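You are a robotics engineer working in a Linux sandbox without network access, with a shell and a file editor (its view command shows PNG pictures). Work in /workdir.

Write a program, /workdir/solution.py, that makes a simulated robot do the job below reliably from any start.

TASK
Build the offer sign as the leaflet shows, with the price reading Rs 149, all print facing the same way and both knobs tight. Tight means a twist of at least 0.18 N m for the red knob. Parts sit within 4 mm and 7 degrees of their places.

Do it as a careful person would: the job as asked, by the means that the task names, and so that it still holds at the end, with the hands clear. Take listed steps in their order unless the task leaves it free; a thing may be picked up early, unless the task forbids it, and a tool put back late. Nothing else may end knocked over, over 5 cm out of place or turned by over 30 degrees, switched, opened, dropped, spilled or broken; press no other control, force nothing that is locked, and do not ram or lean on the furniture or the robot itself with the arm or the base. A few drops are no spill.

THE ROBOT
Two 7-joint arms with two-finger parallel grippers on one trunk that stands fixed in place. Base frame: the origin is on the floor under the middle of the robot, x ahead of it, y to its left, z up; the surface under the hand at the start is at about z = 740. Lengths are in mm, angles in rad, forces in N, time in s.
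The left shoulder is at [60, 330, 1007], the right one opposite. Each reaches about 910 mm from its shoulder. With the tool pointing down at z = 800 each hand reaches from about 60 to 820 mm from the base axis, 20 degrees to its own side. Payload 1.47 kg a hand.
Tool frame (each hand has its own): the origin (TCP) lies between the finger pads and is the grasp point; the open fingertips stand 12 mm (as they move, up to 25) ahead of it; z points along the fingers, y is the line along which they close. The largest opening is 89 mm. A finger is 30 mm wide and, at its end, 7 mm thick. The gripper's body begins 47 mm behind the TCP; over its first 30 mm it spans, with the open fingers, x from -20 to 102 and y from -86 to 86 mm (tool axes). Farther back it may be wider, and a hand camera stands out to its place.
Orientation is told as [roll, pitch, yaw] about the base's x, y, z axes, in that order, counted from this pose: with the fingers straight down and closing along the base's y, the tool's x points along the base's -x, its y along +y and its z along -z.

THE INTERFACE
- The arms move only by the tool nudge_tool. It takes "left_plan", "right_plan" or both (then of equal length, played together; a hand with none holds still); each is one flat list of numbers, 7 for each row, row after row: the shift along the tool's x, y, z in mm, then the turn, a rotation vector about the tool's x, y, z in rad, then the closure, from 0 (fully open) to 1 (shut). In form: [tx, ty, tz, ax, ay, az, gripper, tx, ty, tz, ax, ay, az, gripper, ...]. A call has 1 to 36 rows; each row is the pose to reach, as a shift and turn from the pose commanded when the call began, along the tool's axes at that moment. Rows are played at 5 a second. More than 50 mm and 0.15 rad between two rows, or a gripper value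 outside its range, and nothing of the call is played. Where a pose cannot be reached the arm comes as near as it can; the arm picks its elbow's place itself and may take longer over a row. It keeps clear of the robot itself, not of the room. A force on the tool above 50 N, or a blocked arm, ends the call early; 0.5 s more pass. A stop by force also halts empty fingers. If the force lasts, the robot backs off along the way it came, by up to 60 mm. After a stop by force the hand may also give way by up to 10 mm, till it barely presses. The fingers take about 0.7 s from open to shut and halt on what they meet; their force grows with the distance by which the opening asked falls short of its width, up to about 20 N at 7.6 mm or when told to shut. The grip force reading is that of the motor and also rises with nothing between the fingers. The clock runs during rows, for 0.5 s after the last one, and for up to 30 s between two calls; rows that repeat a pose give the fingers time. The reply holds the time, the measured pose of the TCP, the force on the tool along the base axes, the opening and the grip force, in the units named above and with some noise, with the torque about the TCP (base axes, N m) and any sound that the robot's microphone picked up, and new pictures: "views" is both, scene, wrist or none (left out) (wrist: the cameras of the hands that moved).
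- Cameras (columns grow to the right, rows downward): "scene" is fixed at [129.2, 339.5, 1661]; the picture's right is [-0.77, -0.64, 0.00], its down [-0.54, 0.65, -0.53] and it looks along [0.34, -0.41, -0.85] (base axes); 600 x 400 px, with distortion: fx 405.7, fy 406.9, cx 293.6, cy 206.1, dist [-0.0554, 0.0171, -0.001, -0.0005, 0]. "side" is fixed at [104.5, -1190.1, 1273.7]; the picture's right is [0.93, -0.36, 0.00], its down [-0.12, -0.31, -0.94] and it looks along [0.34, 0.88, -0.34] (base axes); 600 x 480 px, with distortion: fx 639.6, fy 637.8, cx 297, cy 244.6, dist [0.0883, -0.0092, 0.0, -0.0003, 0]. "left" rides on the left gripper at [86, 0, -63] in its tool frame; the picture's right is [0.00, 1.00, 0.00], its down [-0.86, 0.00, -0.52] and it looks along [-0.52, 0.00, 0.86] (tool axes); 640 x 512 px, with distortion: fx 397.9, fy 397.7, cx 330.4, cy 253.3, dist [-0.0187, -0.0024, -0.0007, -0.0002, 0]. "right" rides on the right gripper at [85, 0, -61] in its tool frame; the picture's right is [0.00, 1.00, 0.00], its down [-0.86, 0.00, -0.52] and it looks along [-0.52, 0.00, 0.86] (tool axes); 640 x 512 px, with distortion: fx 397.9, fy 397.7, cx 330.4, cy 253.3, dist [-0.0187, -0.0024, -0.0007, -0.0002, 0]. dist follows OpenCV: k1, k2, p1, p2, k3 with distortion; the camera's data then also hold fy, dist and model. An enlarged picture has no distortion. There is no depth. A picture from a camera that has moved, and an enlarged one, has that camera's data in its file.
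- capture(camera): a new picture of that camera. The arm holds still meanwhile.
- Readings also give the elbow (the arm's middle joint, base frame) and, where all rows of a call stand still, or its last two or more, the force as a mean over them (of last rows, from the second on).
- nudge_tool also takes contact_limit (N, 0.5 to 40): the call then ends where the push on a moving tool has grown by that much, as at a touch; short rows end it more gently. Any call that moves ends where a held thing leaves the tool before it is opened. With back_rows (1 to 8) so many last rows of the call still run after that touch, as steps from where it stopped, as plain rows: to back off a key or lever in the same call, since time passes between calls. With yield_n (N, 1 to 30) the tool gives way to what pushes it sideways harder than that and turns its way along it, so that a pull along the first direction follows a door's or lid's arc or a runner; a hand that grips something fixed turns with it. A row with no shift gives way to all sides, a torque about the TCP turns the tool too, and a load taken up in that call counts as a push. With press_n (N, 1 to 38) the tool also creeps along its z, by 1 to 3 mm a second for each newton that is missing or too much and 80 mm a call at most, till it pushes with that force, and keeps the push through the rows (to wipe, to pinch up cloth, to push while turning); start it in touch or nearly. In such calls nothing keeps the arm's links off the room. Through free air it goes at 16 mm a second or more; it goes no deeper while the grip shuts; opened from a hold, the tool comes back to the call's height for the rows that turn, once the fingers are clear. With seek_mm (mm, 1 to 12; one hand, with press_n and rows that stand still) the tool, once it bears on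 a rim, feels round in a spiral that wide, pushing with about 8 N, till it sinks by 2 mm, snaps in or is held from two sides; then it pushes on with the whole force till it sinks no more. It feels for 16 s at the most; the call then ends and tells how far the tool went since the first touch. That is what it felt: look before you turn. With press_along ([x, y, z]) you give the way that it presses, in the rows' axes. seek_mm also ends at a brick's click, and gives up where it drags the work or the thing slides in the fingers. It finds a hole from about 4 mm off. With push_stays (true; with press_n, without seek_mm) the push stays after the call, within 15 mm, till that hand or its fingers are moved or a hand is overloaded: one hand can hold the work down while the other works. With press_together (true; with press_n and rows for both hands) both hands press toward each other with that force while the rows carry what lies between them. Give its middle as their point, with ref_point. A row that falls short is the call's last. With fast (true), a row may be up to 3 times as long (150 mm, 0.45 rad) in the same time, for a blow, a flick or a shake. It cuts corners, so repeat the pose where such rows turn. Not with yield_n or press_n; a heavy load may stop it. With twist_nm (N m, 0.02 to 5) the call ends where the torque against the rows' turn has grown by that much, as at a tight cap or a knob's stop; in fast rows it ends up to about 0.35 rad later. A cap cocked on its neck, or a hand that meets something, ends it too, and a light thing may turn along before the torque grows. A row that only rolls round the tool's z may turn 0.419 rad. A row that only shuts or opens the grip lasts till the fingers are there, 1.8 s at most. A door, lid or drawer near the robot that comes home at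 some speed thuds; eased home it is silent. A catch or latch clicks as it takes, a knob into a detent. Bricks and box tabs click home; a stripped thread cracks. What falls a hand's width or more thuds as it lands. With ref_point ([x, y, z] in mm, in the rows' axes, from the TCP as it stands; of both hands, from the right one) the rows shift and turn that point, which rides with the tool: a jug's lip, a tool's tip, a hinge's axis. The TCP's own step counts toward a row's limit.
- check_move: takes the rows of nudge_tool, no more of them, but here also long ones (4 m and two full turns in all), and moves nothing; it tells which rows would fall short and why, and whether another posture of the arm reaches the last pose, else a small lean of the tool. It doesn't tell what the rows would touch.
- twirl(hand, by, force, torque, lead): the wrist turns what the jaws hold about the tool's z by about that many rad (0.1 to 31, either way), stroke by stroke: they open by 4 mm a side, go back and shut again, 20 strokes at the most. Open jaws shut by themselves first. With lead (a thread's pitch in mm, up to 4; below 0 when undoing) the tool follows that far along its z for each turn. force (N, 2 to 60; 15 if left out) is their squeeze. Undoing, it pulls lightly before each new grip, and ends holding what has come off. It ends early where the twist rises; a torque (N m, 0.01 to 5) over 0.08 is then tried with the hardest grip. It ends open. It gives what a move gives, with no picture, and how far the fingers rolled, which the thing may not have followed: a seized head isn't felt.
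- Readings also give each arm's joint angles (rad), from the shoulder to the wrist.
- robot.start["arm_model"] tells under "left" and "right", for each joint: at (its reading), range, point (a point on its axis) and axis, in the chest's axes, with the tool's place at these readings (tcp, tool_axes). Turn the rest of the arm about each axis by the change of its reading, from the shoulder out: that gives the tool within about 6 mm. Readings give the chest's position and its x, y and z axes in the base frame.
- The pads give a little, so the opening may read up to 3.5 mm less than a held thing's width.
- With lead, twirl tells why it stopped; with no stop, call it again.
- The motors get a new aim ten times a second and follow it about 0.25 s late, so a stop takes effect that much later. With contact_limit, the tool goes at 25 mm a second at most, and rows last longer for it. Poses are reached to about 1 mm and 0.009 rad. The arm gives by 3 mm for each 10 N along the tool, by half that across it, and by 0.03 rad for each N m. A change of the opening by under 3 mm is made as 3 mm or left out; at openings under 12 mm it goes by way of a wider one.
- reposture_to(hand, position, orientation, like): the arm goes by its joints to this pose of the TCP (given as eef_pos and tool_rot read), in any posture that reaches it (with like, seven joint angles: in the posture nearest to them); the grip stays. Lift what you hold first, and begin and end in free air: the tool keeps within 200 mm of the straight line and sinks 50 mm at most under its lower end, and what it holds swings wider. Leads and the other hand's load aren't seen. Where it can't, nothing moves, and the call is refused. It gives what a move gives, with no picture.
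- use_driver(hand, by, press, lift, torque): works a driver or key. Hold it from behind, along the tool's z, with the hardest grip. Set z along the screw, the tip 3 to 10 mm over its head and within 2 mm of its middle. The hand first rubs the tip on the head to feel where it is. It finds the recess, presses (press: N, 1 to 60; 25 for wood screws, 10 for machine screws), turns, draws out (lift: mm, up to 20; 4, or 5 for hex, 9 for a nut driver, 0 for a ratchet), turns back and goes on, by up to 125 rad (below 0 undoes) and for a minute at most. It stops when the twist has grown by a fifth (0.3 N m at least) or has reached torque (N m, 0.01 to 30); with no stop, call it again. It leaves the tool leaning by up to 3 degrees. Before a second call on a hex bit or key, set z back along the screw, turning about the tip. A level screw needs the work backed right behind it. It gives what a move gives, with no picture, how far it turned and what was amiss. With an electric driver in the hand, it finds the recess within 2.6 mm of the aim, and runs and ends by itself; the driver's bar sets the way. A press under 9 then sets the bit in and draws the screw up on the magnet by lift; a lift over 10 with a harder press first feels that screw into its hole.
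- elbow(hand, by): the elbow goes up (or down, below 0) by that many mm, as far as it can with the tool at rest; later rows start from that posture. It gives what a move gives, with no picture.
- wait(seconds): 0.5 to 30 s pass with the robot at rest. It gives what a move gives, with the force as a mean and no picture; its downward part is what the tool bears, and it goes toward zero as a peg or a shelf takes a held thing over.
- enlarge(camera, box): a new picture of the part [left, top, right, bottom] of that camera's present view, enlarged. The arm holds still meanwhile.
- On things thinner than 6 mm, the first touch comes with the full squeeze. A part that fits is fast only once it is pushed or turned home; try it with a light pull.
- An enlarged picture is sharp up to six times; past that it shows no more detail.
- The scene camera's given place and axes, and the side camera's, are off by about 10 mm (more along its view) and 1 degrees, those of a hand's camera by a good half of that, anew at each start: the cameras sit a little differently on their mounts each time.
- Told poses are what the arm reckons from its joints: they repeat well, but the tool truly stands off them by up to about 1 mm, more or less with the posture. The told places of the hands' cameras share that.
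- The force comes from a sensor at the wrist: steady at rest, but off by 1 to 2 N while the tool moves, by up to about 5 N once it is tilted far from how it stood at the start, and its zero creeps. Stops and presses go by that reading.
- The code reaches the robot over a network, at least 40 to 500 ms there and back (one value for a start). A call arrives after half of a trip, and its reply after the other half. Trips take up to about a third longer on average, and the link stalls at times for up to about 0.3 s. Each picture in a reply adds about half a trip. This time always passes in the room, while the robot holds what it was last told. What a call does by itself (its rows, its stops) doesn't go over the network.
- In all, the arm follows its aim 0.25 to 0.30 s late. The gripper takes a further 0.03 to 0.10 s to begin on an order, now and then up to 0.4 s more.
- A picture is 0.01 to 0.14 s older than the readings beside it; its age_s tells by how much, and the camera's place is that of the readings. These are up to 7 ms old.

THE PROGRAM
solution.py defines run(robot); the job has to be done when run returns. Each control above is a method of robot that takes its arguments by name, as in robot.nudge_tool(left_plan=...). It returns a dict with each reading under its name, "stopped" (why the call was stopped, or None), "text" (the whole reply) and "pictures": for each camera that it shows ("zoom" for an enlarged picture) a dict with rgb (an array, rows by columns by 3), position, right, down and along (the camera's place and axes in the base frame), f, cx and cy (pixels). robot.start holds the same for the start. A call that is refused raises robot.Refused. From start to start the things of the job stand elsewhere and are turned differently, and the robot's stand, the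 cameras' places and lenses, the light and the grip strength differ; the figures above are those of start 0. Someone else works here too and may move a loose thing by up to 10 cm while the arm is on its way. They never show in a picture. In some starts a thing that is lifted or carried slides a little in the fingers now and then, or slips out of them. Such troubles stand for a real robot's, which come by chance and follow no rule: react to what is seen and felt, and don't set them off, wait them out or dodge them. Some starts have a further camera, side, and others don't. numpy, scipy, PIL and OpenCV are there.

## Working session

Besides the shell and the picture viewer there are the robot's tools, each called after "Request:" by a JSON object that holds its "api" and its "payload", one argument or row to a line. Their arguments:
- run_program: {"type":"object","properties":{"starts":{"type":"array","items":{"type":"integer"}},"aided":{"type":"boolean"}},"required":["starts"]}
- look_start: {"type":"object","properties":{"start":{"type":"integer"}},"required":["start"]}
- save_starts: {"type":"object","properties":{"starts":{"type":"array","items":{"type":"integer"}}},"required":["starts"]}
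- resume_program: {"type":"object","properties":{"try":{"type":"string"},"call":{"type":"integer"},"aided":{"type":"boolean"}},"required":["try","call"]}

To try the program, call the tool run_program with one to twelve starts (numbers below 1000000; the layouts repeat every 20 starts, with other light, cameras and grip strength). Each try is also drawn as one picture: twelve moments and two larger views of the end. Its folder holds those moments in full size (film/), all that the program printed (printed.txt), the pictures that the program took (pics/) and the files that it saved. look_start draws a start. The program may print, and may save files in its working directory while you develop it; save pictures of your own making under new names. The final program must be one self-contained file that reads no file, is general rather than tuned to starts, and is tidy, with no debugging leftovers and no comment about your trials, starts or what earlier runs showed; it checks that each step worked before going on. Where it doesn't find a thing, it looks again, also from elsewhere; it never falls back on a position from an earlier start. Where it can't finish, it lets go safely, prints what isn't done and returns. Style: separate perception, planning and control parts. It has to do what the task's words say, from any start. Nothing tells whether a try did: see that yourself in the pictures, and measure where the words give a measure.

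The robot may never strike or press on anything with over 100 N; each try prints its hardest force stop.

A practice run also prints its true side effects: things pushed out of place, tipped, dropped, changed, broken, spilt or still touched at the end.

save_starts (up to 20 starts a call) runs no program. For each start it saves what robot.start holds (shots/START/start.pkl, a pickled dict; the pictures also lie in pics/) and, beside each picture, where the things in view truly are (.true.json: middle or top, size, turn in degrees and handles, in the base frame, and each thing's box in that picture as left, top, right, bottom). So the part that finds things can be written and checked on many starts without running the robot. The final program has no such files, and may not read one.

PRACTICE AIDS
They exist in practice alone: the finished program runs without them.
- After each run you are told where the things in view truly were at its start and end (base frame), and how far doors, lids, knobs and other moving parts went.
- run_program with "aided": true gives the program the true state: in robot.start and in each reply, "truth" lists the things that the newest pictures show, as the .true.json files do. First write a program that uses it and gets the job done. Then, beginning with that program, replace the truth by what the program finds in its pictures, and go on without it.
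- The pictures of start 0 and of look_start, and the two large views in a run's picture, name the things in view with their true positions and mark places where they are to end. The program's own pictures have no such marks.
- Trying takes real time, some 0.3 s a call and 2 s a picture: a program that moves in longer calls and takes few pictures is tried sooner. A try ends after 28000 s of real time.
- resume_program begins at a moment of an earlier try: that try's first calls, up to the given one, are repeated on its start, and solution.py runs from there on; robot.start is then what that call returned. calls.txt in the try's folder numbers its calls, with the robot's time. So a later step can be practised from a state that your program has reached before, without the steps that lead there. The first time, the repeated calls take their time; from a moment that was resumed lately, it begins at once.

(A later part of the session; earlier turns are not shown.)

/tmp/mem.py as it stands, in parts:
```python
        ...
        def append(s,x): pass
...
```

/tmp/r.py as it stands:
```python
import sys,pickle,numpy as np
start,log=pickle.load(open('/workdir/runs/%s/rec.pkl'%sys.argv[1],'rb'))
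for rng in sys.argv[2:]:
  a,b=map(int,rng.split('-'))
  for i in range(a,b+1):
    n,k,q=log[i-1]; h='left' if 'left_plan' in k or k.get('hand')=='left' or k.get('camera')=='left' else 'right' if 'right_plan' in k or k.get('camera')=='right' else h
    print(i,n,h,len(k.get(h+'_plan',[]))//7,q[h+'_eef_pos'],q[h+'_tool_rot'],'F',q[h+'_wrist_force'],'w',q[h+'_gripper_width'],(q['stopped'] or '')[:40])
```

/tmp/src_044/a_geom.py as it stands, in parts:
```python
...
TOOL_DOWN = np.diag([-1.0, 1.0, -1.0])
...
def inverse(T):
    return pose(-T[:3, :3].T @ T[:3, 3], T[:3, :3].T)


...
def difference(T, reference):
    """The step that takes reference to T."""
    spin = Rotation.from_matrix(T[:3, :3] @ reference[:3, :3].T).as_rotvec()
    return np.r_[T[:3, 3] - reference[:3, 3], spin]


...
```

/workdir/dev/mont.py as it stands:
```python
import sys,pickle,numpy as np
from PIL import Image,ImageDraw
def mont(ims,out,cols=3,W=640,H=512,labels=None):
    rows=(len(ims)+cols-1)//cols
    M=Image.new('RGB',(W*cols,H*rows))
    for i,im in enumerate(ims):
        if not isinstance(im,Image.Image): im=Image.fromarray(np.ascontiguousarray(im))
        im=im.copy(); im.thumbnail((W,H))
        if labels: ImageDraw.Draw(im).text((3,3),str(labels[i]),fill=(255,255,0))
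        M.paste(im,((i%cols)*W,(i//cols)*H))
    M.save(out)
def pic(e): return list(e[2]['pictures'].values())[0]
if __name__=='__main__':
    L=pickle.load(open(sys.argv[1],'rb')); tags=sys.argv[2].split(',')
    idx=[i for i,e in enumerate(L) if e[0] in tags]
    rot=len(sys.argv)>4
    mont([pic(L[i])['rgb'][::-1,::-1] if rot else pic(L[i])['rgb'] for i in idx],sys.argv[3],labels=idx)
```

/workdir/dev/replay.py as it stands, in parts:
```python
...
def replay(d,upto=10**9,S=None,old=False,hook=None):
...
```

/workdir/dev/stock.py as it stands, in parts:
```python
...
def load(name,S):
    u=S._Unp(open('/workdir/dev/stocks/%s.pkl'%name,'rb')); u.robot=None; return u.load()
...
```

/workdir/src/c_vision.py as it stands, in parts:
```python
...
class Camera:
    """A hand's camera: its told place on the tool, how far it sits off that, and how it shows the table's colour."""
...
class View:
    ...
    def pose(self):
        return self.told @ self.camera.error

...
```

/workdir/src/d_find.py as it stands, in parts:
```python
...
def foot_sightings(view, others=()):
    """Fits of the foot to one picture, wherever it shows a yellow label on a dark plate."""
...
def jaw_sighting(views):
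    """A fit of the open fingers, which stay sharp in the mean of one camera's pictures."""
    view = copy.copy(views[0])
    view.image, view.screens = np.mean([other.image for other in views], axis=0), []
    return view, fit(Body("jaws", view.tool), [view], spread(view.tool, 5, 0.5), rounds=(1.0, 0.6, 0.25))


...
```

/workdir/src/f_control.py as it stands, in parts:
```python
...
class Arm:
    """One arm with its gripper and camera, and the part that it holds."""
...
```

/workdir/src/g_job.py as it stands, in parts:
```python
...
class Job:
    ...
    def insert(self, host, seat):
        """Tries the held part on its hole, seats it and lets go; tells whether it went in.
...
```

```bash
cd /workdir; cat runs/056_start263/trace.txt | cut -c1-200 | head -60; ls runs/056_start263/pics | head -60 | tr '\n' ' '; cat dev/pics.py; cat dev/replay.py
```

```text
    0 #0 p0 survey
    1 #1 p0  >> elbow {'hand': 'left', 'by': 150} left hand out of reach, approached as far as the arm can: row 1
    3 #2 p0  >> elbow {'hand': 'right', 'by': 150} right hand out of reach, approached as far as the arm can: row 1
    3 #2 p0  park right
   21 #13 p3  park left
   29 #15 p3   unwind
   70 #36 p9  calibrate 6 [551.44, -60.53, 740.0] jaws 1.00 [-0.1  0.2  0.2] [-3.6 -1.  -2.9  0.9 -4.3 -9.2]
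   70 #36 p9  park right
   97 #48 p12  calibrate 2 None jaws 0.19 [ 1.4  3.2 -2.5] [0. 0. 0. 0. 0. 0.]
   97 #48 p12  park left
  102 #49 p12   unwind
  123 #60 p15  park left
  171 #82 p21  calibrate 6 [551.11, -61.4, 740.0] jaws 1.00 [-0.2  0.3 -0.2] [-3.3 -0.6 -3.3  2.  -6.  -9.9]
  171 #82 p21  park right
  176 #83 p21   unwind
  201 #95 p24  calibrate 2 None jaws 0.09 [0.8 8.7 5.5] [0. 0. 0. 0. 0. 0.]
  201 #95 p24  park left
  207 #96 p24   unwind
  228 #107 p27  park left
  236 #109 p27   unwind
  278 #130 p33  calibrate 5 [551.28, -60.71, 740.0] jaws 1.00 [0.1 0.2 0.2] [-3.7 -1.1 -3.   1.1 -3.9 -9.5]
  278 #130 p33  park right
  305 #142 p36  calibrate 2 None jaws 0.19 [-0.9 -0.   4.1] [0. 0. 0. 0. 0. 0.]
  305 #142 p36  park left
  311 #143 p36   unwind
  332 #154 p39  park left
  380 #176 p45  calibrate 6 [551.35, -60.7, 740.0] jaws 1.00 [0.  0.1 0.2] [-3.7 -1.  -3.   1.3 -4.1 -9.2]
  380 #176 p45  park right
  407 #188 p48  calibrate 2 None jaws 0.19 [-1.7 -0.   4.5] [0. 0. 0. 0. 0. 0.]
  407 #188 p48  !! Unfinished the foot isn't to be found
  407 #188 p48 park left
  412 #189 p48  unwind
000_left.json 000_left.png 000_right.json 000_right.png 000_scene.json 000_scene.png 000_side.json 000_side.png 007_left.json 007_left.png 011_left.json 011_left.png 016_left.json 016_left.png 024_right.json 024_right.png 028_right.json 028_right.png 033_right.json 033_right.png 038_right.json 038_right.png 043_right.json 043_right.png 047_right.json 047_right.png 054_left.json 054_left.png 059_left.json 059_left.png 063_left.json 063_left.png 070_left.json 070_left.png 073_left.json 073_left.png 078_left.json 078_left.png 085_right.json 085_right.png 088_right.json 088_right.png 093_right.json 093_right.png 097_right.json 097_right.png 102_right.json 102_right.png 105_right.json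 105_right.png 113_left.json 113_left.png 118_left.json 118_left.png 121_left.json 121_left.png 127_left.json 127_left.png 130_left.json 130_left.png """pics.py run call,call,... [cols] [W]: montage of the recorded pictures taken at these call numbers (1-based as in the trace)"""
import sys,pickle,cv2; sys.path.insert(0,'/workdir/dev')
from mont import mont
start,log=pickle.load(open('/workdir/runs/%s/rec.pkl'%sys.argv[1],'rb'))
calls=[int(a) for a in sys.argv[2].split(',')]; ims=[]
for c in calls:
    while not log[c-1][2]['pictures']: c-=1
    ims.append(cv2.imdecode(list(log[c-1][2]['pictures'].values())[0]['rgb'],1))
W=int(sys.argv[4]) if len(sys.argv)>4 else 640
mont(ims,'/tmp/m.png',int(sys.argv[3]) if len(sys.argv)>3 else 2,W,W*4//5,labels=calls)
"""replay(run, upto, old): runs the current src (or the run's own sol.py) against recorded replies; returns the module."""
import os,sys,pickle,glob,re,cv2,numpy as np
os.environ['REPLAY']='1'
class End(BaseException): pass
def load_ns(text=None):
    text=text or '\n\n'.join(re.sub(r'^from [a-z]_\w+ import \*\n+','',open(f).read()) for f in sorted(glob.glob('/workdir/src/[a-z]_*.py')))+'\n\nexec(open("/workdir/dev/trace.py").read())\n'
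    name='sol_%d'%os.getpid(); open('/tmp/%s.py'%name,'w').write(text); sys.dont_write_bytecode=True
    sys.path.insert(0,'/tmp'); sys.modules.pop(name,None); import importlib; importlib.invalidate_caches(); S=__import__(name); os.remove('/tmp/%s.py'%name); return S
def replay(d,upto=10**9,S=None,old=False,hook=None):
    if not os.path.isdir(d): d=sorted(glob.glob('/workdir/runs/*'+d))[-1]
    start,log=pickle.load(open(d+'/rec.pkl','rb')); S=S or load_ns(old and open(d+'/sol.py').read())
    if hook: hook(S)
    class R:
        class Refused(Exception): pass
        i=0
        def __getattr__(s,n):
            def c(**k):
                if s.i>=min(upto,len(log)): raise End
                m,_,q=log[s.i]; s.i+=1
                if m!=n: print('diverged at',s.i,m,n); raise End
                return {**q,'pictures':{a:{**p,'rgb':cv2.imdecode(p['rgb'],1)} for a,p in q['pictures'].items()}}
            return c
    r=R(); r.start=start; S.job=S.Job(S._Rec(r))
    try: S.job.build()
    except End: pass
    except S.Unfinished as e: print('unfinished',e)
    return S
def load_snap(clock,S=None):
    S=S or load_ns(); u=S._Unp(open('/workdir/dev/snaps/%s.pkl'%clock,'rb')); u.robot=None
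    where,state=u.load(); job=S.Job.__new__(S.Job); job.__dict__.update(state); return S,job
```

```bash
cd /workdir; python dev/pics.py 056_start263 6,10,13,40,44,48,21,27,36 3 500
```

```text
(no output)
```

View /tmp/m.png

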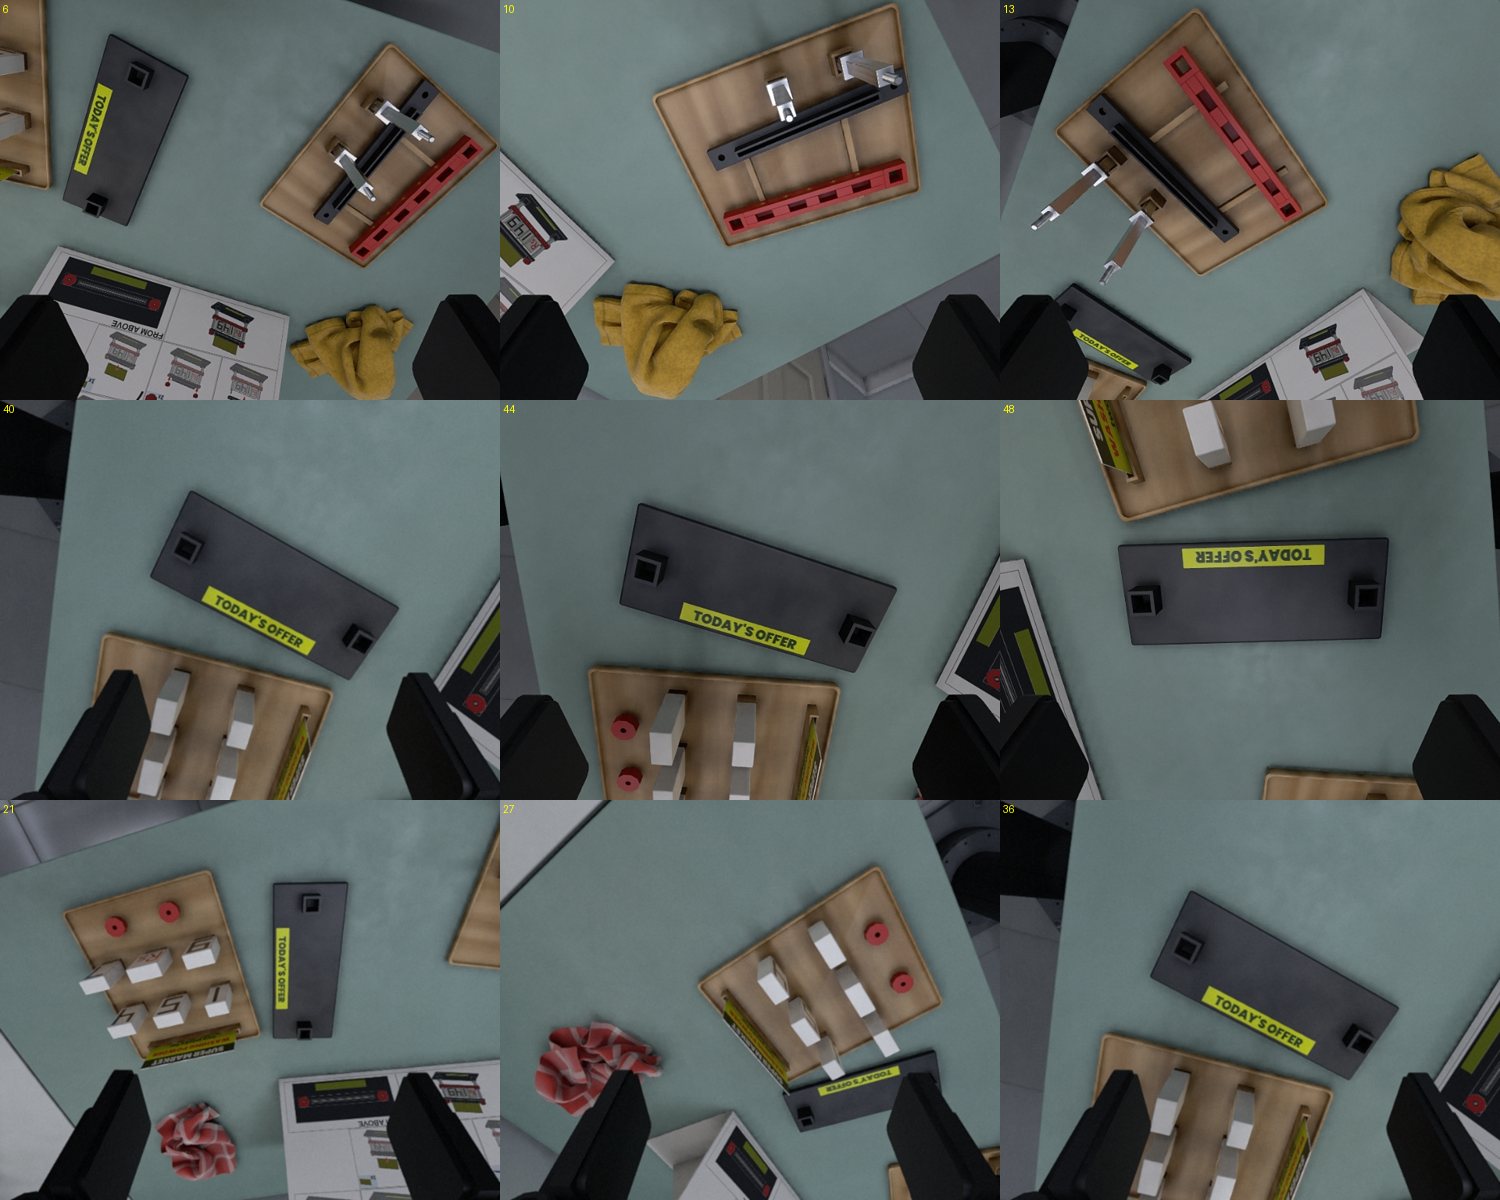

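```bash
cd /workdir; cat runs/056_start263/pics/000_left.json; echo; cat runs/056_start263/pics/000_right.json; echo; cat runs/056_start262/pics/000_left.json; echo; cat > /tmp/c.py <<'E'
import sys,glob,pickle,numpy as np,json
sys.path.insert(0,'/workdir/src')
from c_vision import *
for d in sorted(glob.glob('/workdir/runs/05[56]_*')):
    start,log=pickle.load(open(d+'/rec.pkl','rb')); out=[]
    for h in('left','right'):
        R=Rotation.from_euler('xyz',start[h+'_tool_rot']).as_matrix(); T=pose(start[h+'_eef_pos'],R@TOOL_DOWN)
        c=Camera(start['pictures'][h],T); out.append('%s %s f%.0f w%.0f'%(np.round(c.mount[:3,3]),np.round(c.mount[:3,2],2),start['pictures'][h]['f'],start[h+'_gripper_width']))
    print(d[-3:],*out)
E
python /tmp/c.py
```

```text
{"position": [282.0, 132.0, 1140.0], "right": [0.0004, 1.0, -0.0002], "down": [0.8551, -0.0002, 0.5186], "along": [0.5186, -0.0004, -0.8551], "f": 397.9, "cx": 330.4, "cy": 253.3, "fy": 397.7, "dist": [-0.0187, -0.0024, -0.0007, -0.0002, 0], "model": "radial", "age_s": 0.026}
{"position": [308.2, -240.6, 1127.2], "right": [-0.0001, 1.0, 0.0004], "down": [0.8553, -0.0001, 0.5183], "along": [0.5183, 0.0004, -0.8553], "f": 397.9, "cx": 330.4, "cy": 253.3, "fy": 397.7, "dist": [-0.0187, -0.0024, -0.0007, -0.0002, 0], "model": "radial", "age_s": 0.04}
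{"position": [347.2, 160.5, 1069.3], "right": [-0.0015, 1.0, 0.0019], "down": [0.8566, 0.0002, 0.5158], "along": [0.5159, 0.0024, -0.8566], "f": 397.9, "cx": 330.4, "cy": 253.3, "fy": 397.7, "dist": [-0.0187, -0.0024, -0.0007, -0.0002, 0], "model": "radial", "age_s": 0.107}
244 [ 85.   1. -64.] [-0.52  0.    0.86] f398 w89 [ 86.  -0. -63.] [-0.52 -0.    0.86] f398 w89
245 [ 86.  -1. -63.] [-0.52  0.    0.86] f398 w89 [ 87.  -0. -63.] [-0.52 -0.    0.86] f398 w89
246 [ 86.  -1. -64.] [-0.52  0.    0.86] f398 w89 [ 87.  -0. -63.] [-0.52 -0.    0.86] f398 w89
247 [ 86.   2. -64.] [-0.52  0.    0.86] f398 w89 [ 85.   0. -63.] [-0.52 -0.    0.86] f398 w89
248 [ 86.  -1. -63.] [-0.52 -0.    0.86] f398 w89 [ 87.  -0. -63.] [-0.52  0.    0.86] f398 w89
249 [ 85.   1. -64.] [-0.52  0.    0.86] f398 w89 [ 85.  -1. -63.] [-0.52  0.    0.86] f398 w89
250 [ 86.   1. -63.] [-0.52  0.    0.86] f398 w89 [ 86.   0. -63.] [-0.52  0.    0.85] f398 w89
251 [ 85.  -1. -64.] [-0.52 -0.    0.86] f398 w89 [ 86.  -1. -63.] [-0.52 -0.    0.86] f398 w89
252 [ 85.  -1. -64.] [-0.52 -0.    0.86] f398 w89 [ 87.  -1. -63.] [-0.52 -0.    0.86] f398 w89
253 [ 86.  -1. -64.] [-0.52 -0.    0.86] f398 w89 [ 87.  -0. -63.] [-0.52 -0.    0.86] f398 w89
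254 [ 86.   0. -60.] [-0.52  0.    0.86] f398 w89 [ 87.   1. -62.] [-0.52 -0.    0.86] f398 w89
255 [ 88.  -1. -64.] [-0.52 -0.    0.86] f398 w89 [ 87.   1. -62.] [-0.52 -0.    0.86] f398 w89
256 [ 85.   1. -64.] [-0.52 -0.    0.86] f398 w89 [ 86.  -1. -62.] [-0.52  0.    0.86] f398 w89
257 [ 87.   1. -64.] [-0.52  0.    0.86] f398 w89 [ 85.   0. -63.] [-0.52 -0.    0.86] f398 w89
258 [ 87.  -1. -64.] [-0.52 -0.    0.86] f398 w89 [ 87.   1. -63.] [-0.52 -0.    0.86] f398 w89
259 [ 87.   1. -64.] [-0.52 -0.    0.86] f398 w89 [ 86.   0. -63.] [-0.52 -0.    0.86] f398 w89
260 [ 88.   0. -64.] [-0.52 -0.    0.86] f398 w89 [ 86.   1. -63.] [-0.52 -0.    0.86] f398 w89
261 [ 86.  -1. -63.] [-0.52 -0.    0.86] f398 w89 [ 87.  -0. -63.] [-0.52 -0.    0.86] f398 w89
262 [ 86.  -2. -64.] [-0.52  0.    0.86] f398 w89 [ 88.  -0. -63.] [-0.52  0.    0.86] f398 w89
263 [ 86.  -1. -64.] [-0.52  0.    0.86] f398 w89 [ 87.  -0. -63.] [-0.52  0.    0.86] f398 w89
266 [ 87.  -1. -63.] [-0.52  0.    0.86] f398 w89 [ 87.   1. -63.] [-0.52  0.    0.86] f398 w89
267 [ 87.  -1. -64.] [-0.52  0.    0.86] f398 w89 [ 87.   0. -63.] [-0.52 -0.    0.86] f398 w89
270 [ 85.   1. -63.] [-0.52 -0.    0.86] f398 w89 [ 85.  -0. -63.] [-0.52  0.    0.86] f398 w89
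272 [ 87.   0. -63.] [-0.52  0.    0.86] f398 w89 [ 86.   1. -63.] [-0.52  0.    0.86] f398 w89
```

```bash
cd /workdir; python /tmp/r.py 056_start263 1-14 40-48 | cut -c1-170
```

```text
1 elbow left 0 [368.2, 133.2, 1076.6] [0.0, -0.002, -0.002] F [-0.1, 0.0, 0.0] w 88.8 
2 elbow left 0 [368.2, 133.4, 1076.6] [0.0, 0.0, 0.0] F [0.2, 0.2, 0.2] w 88.8 
3 nudge_tool right 12 [330.1, -480.5, 1079.7] [-0.002, 0.005, -1.576] F [-0.1, 0.2, -0.5] w 88.8 
4 nudge_tool left 4 [443.1, 100.2, 1114.8] [0.005, 0.056, 0.262] F [0.0, 0.5, 0.2] w 88.8 
5 wait left 0 [442.7, 100.2, 1114.7] [0.003, 0.056, 0.262] F [0.1, 0.2, 0.2] w 88.8 Traceback (most recent call last):
  File "/tmp/r.py", line 7, in <module>
    print(i,n,h,len(k.get(h+'_plan',[]))//7,q[h+'_eef_pos'],q[h+'_tool_rot'],'F',q[h+'_wrist_force'],'w',q[h+'_gripper_width'],(q['stopped'] or '')[:40])
                                            ~^^^^^^^^^^^^^^
KeyError: 'left_eef_pos'
```

```bash
cd /workdir; python - <<'E'
import sys,cv2; sys.path.insert(0,'dev')
from mont import mont
fs=['runs/056_start263/pics/000_left.png','runs/056_start263/pics/000_right.png','runs/056_start262/pics/000_left.png','runs/056_start263/pics/007_left.png','runs/056_start263/pics/000_scene.png','runs/056_start263/pics/000_side.png']
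mont([cv2.imread(f) for f in fs],'/tmp/m.png',3,600,480,labels=[f[-22:] for f in fs])
E
ls runs/056_start263 runs/056_start263/film; head -c 1500 runs/056_start263/printed.txt
```

```text
runs/056_start263:
calls.txt
film
film.png
pics
printed.txt
rec.pkl
sol.py
solution.py
trace.txt

runs/056_start263/film:
00_0s.png
01_26s.png
02_44s.png
03_66s.png
04_92s.png
05_118s.png
06_156s.png
07_186s.png
08_236s.png
09_296s.png
10_352s.png
11_415s.png
407s survey !! the foot isn't to be found
Stopped, as the foot isn't to be found. Not done: find the parts, draw the foot near, fit the post, fit the post, fit the price rail, fit the Rs, fit the 1, fit the 4, fit the 9, fit the top rail, fit the knob, tighten the knob, fit the knob, tighten the knob, fit the poster, check the sign.
sim 415s cpu 41s calls 190
```

View /tmp/m.png

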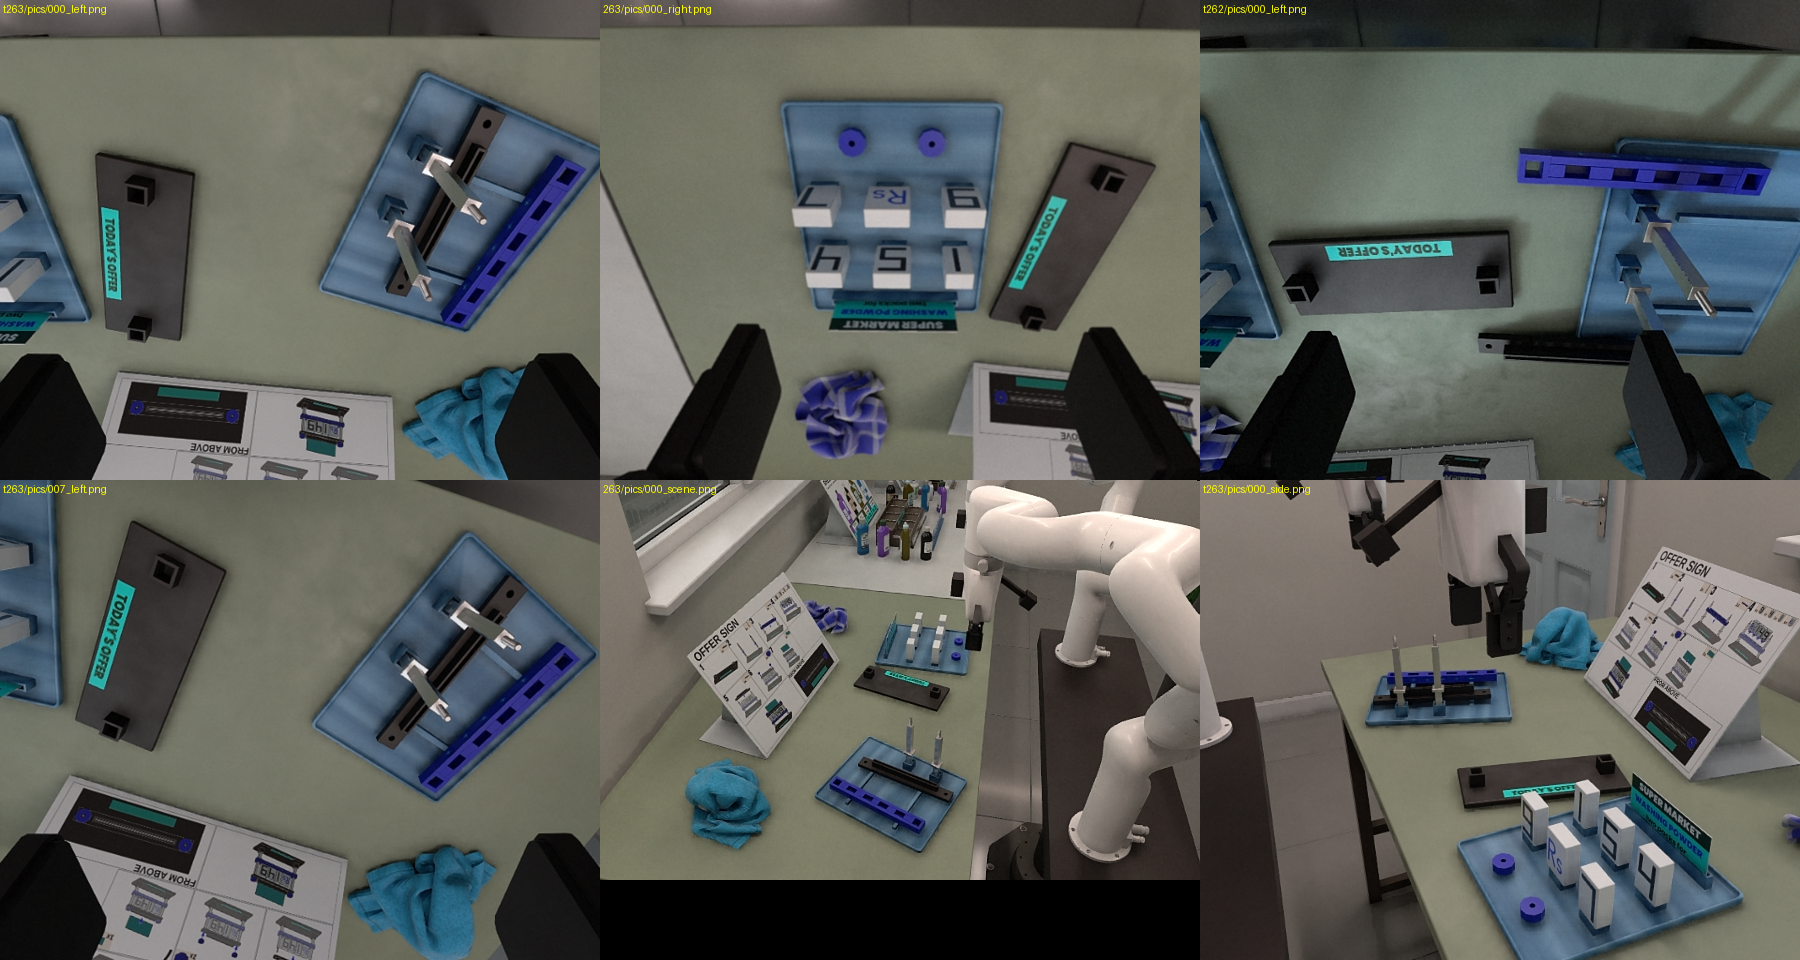

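```bash
cd /workdir; grep -h "calibrate" runs/0[3-5]*/trace.txt | grep -v None | sed -E 's/.*\] \[//; s/\]//' | awk 'NF==6' | sort -u > /tmp/cal.txt; python - <<'E'
import numpy as np
a=np.loadtxt('/tmp/cal.txt'); print(len(a)); print('std',a.std(0).round(1)); print('min',a.min(0)); print('max',a.max(0)); print(np.sort(np.abs(a[:,2]))[-15:])
E
sed -n 1,200p dev/trace.py | grep -n "calibrate" 
```

```text
258
std [3.5 3.6 6.9 5.6 6.1 5.7]
min [ -8.2 -11.6 -17.4 -20.1 -14.5 -16.1]
max [11.6 11.1 18.7 13.1 16.1 16.5]
[13.8 13.8 14.1 15.2 15.3 15.3 15.4 15.6 16.  16.1 16.2 17.3 17.4 18.4
 18.7]
64:_calibrate=calibrate
65:def calibrate(camera,sightings,views):
66:    r=_calibrate(camera,sightings,views); j=jaw_sighting(views); _t('calibrate',len(sightings),_f(r),'jaws %.2f'%j[1].shares[0],np.round(difference(inverse(j[0].tool)@j[1].pose,np.eye(4))[:3],1),np.round(difference(camera.error,np.eye(4))*[1,1,1,1e3,1e3,1e3],1)); return r
```

```bash
cd /workdir; cat > /tmp/a.py <<'E'
import sys; sys.path.insert(0,'/workdir/dev')
from replay import *
views=[]
def hook(S):
    look=S.Arm.look
    def l(self):
        v=look(self); views.append((self.hand,v)); return v
    S.Arm.look=l
S=replay('056_start263',49,hook=hook)
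L=[v for h,v in views if h=='left']
for z in (0,10,20,30,40):
    L[0].camera.error=S.pose((0,0,z))
    v,r=S.jaw_sighting(L); print(z,'jaws',np.round(r.shares,2),np.round(S.difference(S.inverse(v.pose)@r.pose,S.inverse(v.pose)@v.tool)[:3],1),[[(round(r.support,2),np.round(r.pose[:3,3]).tolist()) for _,r in S.foot_sightings(v)] for v in L])
E
OMP_NUM_THREADS=1 python /tmp/a.py 2>&1 | tail -7
```

```text
0 jaws [0.19] [ 3.2  0.1 -2.9] [[(np.float64(0.91), [540.0, -71.0, 765.0])], [], [], [], [(np.float64(0.86), [537.0, -71.0, 763.0])], []]
10 jaws [0.5] [ 2.6  7.5 -6.5] [[(np.float64(0.91), [545.0, -70.0, 756.0])], [], [], [(np.float64(0.91), [546.0, -55.0, 759.0])], [(np.float64(0.87), [543.0, -69.0, 755.0]), (np.float64(0.61), [852.0, -54.0, 732.0])], [(np.float64(0.9), [554.0, -68.0, 759.0])]]
20 jaws [0.91] [-3.5  0.  -9.4] [[(np.float64(0.91), [549.0, -68.0, 748.0])], [], [], [(np.float64(0.91), [547.0, -58.0, 749.0])], [(np.float64(0.86), [548.0, -67.0, 747.0]), (np.float64(0.63), [848.0, -43.0, 731.0])], [(np.float64(0.9), [555.0, -66.0, 750.0])]]
30 jaws [0.93] [-3.5  0.   0.5] [[(np.float64(0.9), [554.0, -67.0, 739.0])], [], [], [(np.float64(0.91), [547.0, -62.0, 740.0])], [(np.float64(0.87), [553.0, -65.0, 739.0])], [(np.float64(0.9), [556.0, -63.0, 740.0])]]
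40 jaws [0.99] [-3.5 -0.1 10.3] [[(np.float64(0.9), [558.0, -65.0, 731.0])], [], [(np.float64(0.75), [551.0, -65.0, 733.0])], [(np.float64(0.91), [547.0, -65.0, 730.0])], [(np.float64(0.86), [559.0, -63.0, 731.0])], [(np.float64(0.9), [556.0, -61.0, 730.0])]]
```

```bash
cd /workdir; grep -h "calibrate" runs/0[45]*/trace.txt | sed -E 's/.*jaws ([0-9.]+).*/\1/' | sort | uniq -c | head -20; cat dev/ed.py; sed -n 1,200p dev/trace.py | cut -c1-260
```

```text
      1 0.09
      3 0.19
      1 0.94
      1 0.96
      3 0.97
      2 0.98
      8 0.99
    205 1.00
def sub(f,a,b,n=1):
    f='/workdir/src/'+f if '/' not in f else f
    s=open(f).read(); assert s.count(a)>=1,(f,a); open(f,'w').write(s.replace(a,b,n))
def between(f,a,b,new):
    f='/workdir/src/'+f if '/' not in f else f
    s=open(f).read(); i=s.index(a); j=s.index(b,i+1) if b else len(s); open(f,'w').write(s[:i]+new+s[j:])
import pickle as _pk, time as _tm, traceback as _tb, os as _os
np.set_printoptions(suppress=True,linewidth=200)
_LOG=[]; _TR=[]; _ST={'clock':0,'pics':0,'depth':0}
def _t(*a):
    _TR.append('%5.0f #%d p%d '%(_ST['clock'],len(_LOG),_ST['pics'])+' '*_ST['depth']+' '.join(str(x) for x in a))
def _f(x):
    if isinstance(x,Body): return '%s@%s y%d l%d'%(x.kind,np.round(x.middle,1).tolist(),heading(x.pose[:3,0]),lean(x.pose))
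    if isinstance(x,Grasp): return 'G(%s a%s w%.0f)'%(np.round(x.tool[:3,3]).astype(int).tolist(),np.round(x.tool[:3,2],1).tolist(),x.width)
    if isinstance(x,Arm): return x.hand
    if isinstance(x,View): return 'view'
    if isinstance(x,np.ndarray): return str(np.round(x[:3,3] if x.shape==(4,4) else x,2).tolist())
    if isinstance(x,(list,tuple)): return '['+','.join(_f(y) for y in x[:12])+']'
    if isinstance(x,float): return '%.1f'%x
    return str(x)
def _wrap(cls,name,after=None,before=True):
    fn=getattr(cls,name)
    def w(self,*a,**k):
        if before: _t(name,*map(_f,a))
        _ST['depth']+=1
        try: r=fn(self,*a,**k)
        except (Setback,Unfinished) as e:
            if not getattr(e,'told',0): _t('!!',type(e).__name__,e); e.told=1; print('%.0fs'%_ST['clock'],name,'!!',e)
            raise
        finally: _ST['depth']-=1
        if after: _t('=',name,after(self,r,*a))
        return r
    setattr(cls,name,w)
for _n in ('survey','draw_foot_near','find_sign','search','read','lose','pick','set_down','take_anyhow','insert','confirm','tighten','recover','install','park','trace_slip','square_up','slide_out','check_price'):
    if hasattr(Job,_n): _wrap(Job,_n)
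_wrap(Scene,'take_stock',lambda s,r,*a:' | '.join(_f(b)+' s%.2f'%b.support for b in s.loose),False)
_wrap(Scene,'study',lambda s,r,*a:_f(a[0])+' '+str(r),False)
_wrap(Arm,'wrench',lambda s,r:_f(r)+' at '+_f(s.tool)+' w%.1f'%s.opening,False)
_wrap(Arm,'set_fingers',lambda s,r,o:'%.0f -> %.1f %sN'%(o,s.reading('gripper_width'),s.reading('gripper_force')),False)
_wrap(Arm,'unwind')
_wrap(Job,'inspect')
_fit=fit; _LAST=[None]
def fit(*a,**k):
    _LAST[0]=_fit(*a,**k); return _LAST[0]
_wrap(Scene,'is_lacking',lambda s,r,p,v:'%s %s %s'%(p.kind,r,(lambda x:(round(float(x.sum())),len(x)))(np.concatenate([w.tones_at('red',apply(p.pose,lattice((-12,-6,11.5),(12,6,11.5),3)),s.bodies(),p) for w in v])) if family(p.kind)=='block' else ''),False) if
_gone=Scene.is_gone
def _is_gone(s,p,v,*a):
    _LAST[0]=None; r=_gone(s,p,v,*a)
    if r or (p in s.fitted and _LAST[0]): _t('gone?',_f(p),r,'s%.2f c%.2f'%(_LAST[0].support,_LAST[0].colour),np.round(_LAST[0].counts))
    return r
Scene.is_gone=_is_gone
_persist=Job.persist
def _persist2(s,action,*a):
    def act(*b):
        try: return action(*b)
        except (ValueError,LookupError,cv2.error): _t(_tb.format_exc()); print(_tb.format_exc()[-120:]); raise
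    return _persist(s,act,*a)
Job.persist=_persist2
_follow=follow; _FITS=[]
def follow(body,views,others,frame,*a,**k):
    r=_follow(body,views,others,frame,*a,**k); d=difference(inverse(frame)@r.pose@inverse(body.pose)@frame,np.eye(4))
    _t('follow',body.kind,'s%.2f c%.2f'%(r.support,r.colour),np.round(r.shares,2),np.round(r.counts).astype(int),'d',np.round(d[:3],1),np.round(np.degrees(d[3:]),1))
    if _os.environ.get('REPLAY'): _FITS.append((len(_LOG),Body(body.kind,body.pose,body.shape),r,views,body,[Body(o.kind,o.pose,o.shape) for o in others if o is not body]))
    return r
if 'follow_held' in globals():
    _follow_held=follow_held
    def follow_held(part,view,others,pads):
        b=part.pose; _LAST[0]=None; _follow_held(part,view,others,pads); d=difference(inverse(pads)@part.pose@inverse(b)@pads,np.eye(4))
        _t('follow',part.kind,'s%.2f held n%d'%(_LAST[0].shares[0],_LAST[0].counts[0]),'d',np.round(d[:3],1),np.round(np.degrees(d[3:]),1))
_calibrate=calibrate
def calibrate(camera,sightings,views):
    r=_calibrate(camera,sightings,views); j=jaw_sighting(views); _t('calibrate',len(sightings),_f(r),'jaws %.2f'%j[1].shares[0],np.round(difference(inverse(j[0].tool)@j[1].pose,np.eye(4))[:3],1),np.round(difference(camera.error,np.eye(4))*[1,1,1,1e3,1e3,1e3],1
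_plan_drag=plan_drag
def plan_drag(*a):
    r=_plan_drag(*a); _t('plan_drag',r and (r[0],_f(r[1]),_f(r[2][0]),round(heading(r[2][0][:3,0])),_f(r[2][-1]),round(heading(r[2][-1][:3,0])),len(r[2]))); return r
def _keep(x):
    if not _os.environ.get('REPLAY'):
        with open('rec.part','ab') as f: _pk.dump(x,f)
def _kept():
    if not _LOG: return []
    with open('rec.part','rb') as f: r=[_pk.load(f) for _ in _LOG]
    _os.remove('rec.part'); return r
class _Rec:
    def __init__(s,r): s._r=r; s.start=r.start; s.Refused=r.Refused
    def __getattr__(s,n):
        def c(**k):
            r=getattr(s._r,n)(**k); q={a:b for a,b in r.items() if a!='pictures'}
            q['pictures']={a:{**p,'rgb':cv2.imencode('.png',p['rgb'],[16,1])[1] if not _os.environ.get('REPLAY') else None} for a,p in (r.get('pictures') or {}).items()}
            _ST['pics']+=len(q['pictures']); _LOG.append(n); _keep((n,k,q)); _ST['clock']=r.get('clock',_ST['clock'])
            std=('clock','left_','right_','chest','text','pictures','truth','left joints','right joints')
            ex=[l for l in r['text'].split('\n') if l.strip() and not l.startswith(std)]
            if n!='capture' and (ex or r.get('stopped')): _t('>>',n,{a:b for a,b in k.items() if 'plan' not in a},' / '.join(ex)[:260])
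            return r
        return c
class _Unp(_pk.Unpickler):
    def find_class(s,m,n): return globals()[n] if m.startswith('sol_') else super().find_class(m,n)
    def persistent_load(s,k): return s.robot if k=='robot' else SHAPES[k]
_init=Job.__init__
def _job_init(self,robot):
    globals()['job']=self
    if not robot.start['clock']: return _init(self,robot)
    u=_Unp(open('/workdir/dev/snaps/'+min(_os.listdir('/workdir/dev/snaps'),key=lambda f:abs(float(f[:-4])-robot.start['clock'])),'rb')); u.robot=robot
    where,state=u.load(); self.__dict__.update(state); _ST['clock']=robot.start['clock']
    self.survey=lambda:None; self.pulled=getattr(self,'pulled',[])
    if where!='draw_foot_near': self.draw_foot_near=lambda:None
    if _os.path.exists('/workdir/dev/patch.py'): exec(open('/workdir/dev/patch.py').read(),globals(),{'self':self,'where':where})
    install,tighten_last,done=self.install,self.tighten_last,len(self.scene.fitted); n=[0]
    def skip(f,late):
        def g(*a):
            if not late and n[0]<done: n[0]+=1; return True
            if late and n[0]<=done and len(self.scene.fitted)==done and not (where=='tighten_last' and n[0]==done): return True
            stop=_os.path.exists('/workdir/dev/stop.txt') and int(open('/workdir/dev/stop.txt').read())
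            if not late and stop and len(self.scene.fitted)>=done+stop: raise KeyboardInterrupt
            return f(*a)
        return g
    self.install,self.tighten_last=skip(install,False),skip(tighten_last,True)
Job.__init__=_job_init
_run=run
def run(robot):
    t0=_tm.process_time()
    try: _run(_Rec(robot))
    except KeyboardInterrupt: print('stopped as asked')
    except Exception:
        _t(_tb.format_exc()); print(_tb.format_exc()[-200:])
    finally:
        print('sim %.0fs cpu %.0fs calls %d'%(_ST['clock'],_tm.process_time()-t0,len(_LOG)))
        if not _os.environ.get('REPLAY'):
            open('trace.txt','w').write('\n'.join(_TR)+'\n'); open('sol.py','w').write(open('/workdir/solution.py').read()); _pk.dump((dict(robot.start),_kept()),open('rec.pkl','wb'))
if _os.path.exists('/workdir/dev/kinds.txt'):
    _KINDS=open('/workdir/dev/kinds.txt').read().strip().split(','); exec(open('/workdir/dev/drops.py').read())
if _os.path.exists('/workdir/dev/inject.txt'):
    _KINDS=open('/workdir/dev/inject.txt').read().strip().split(','); exec(open('/workdir/dev/inject.py').read())
```

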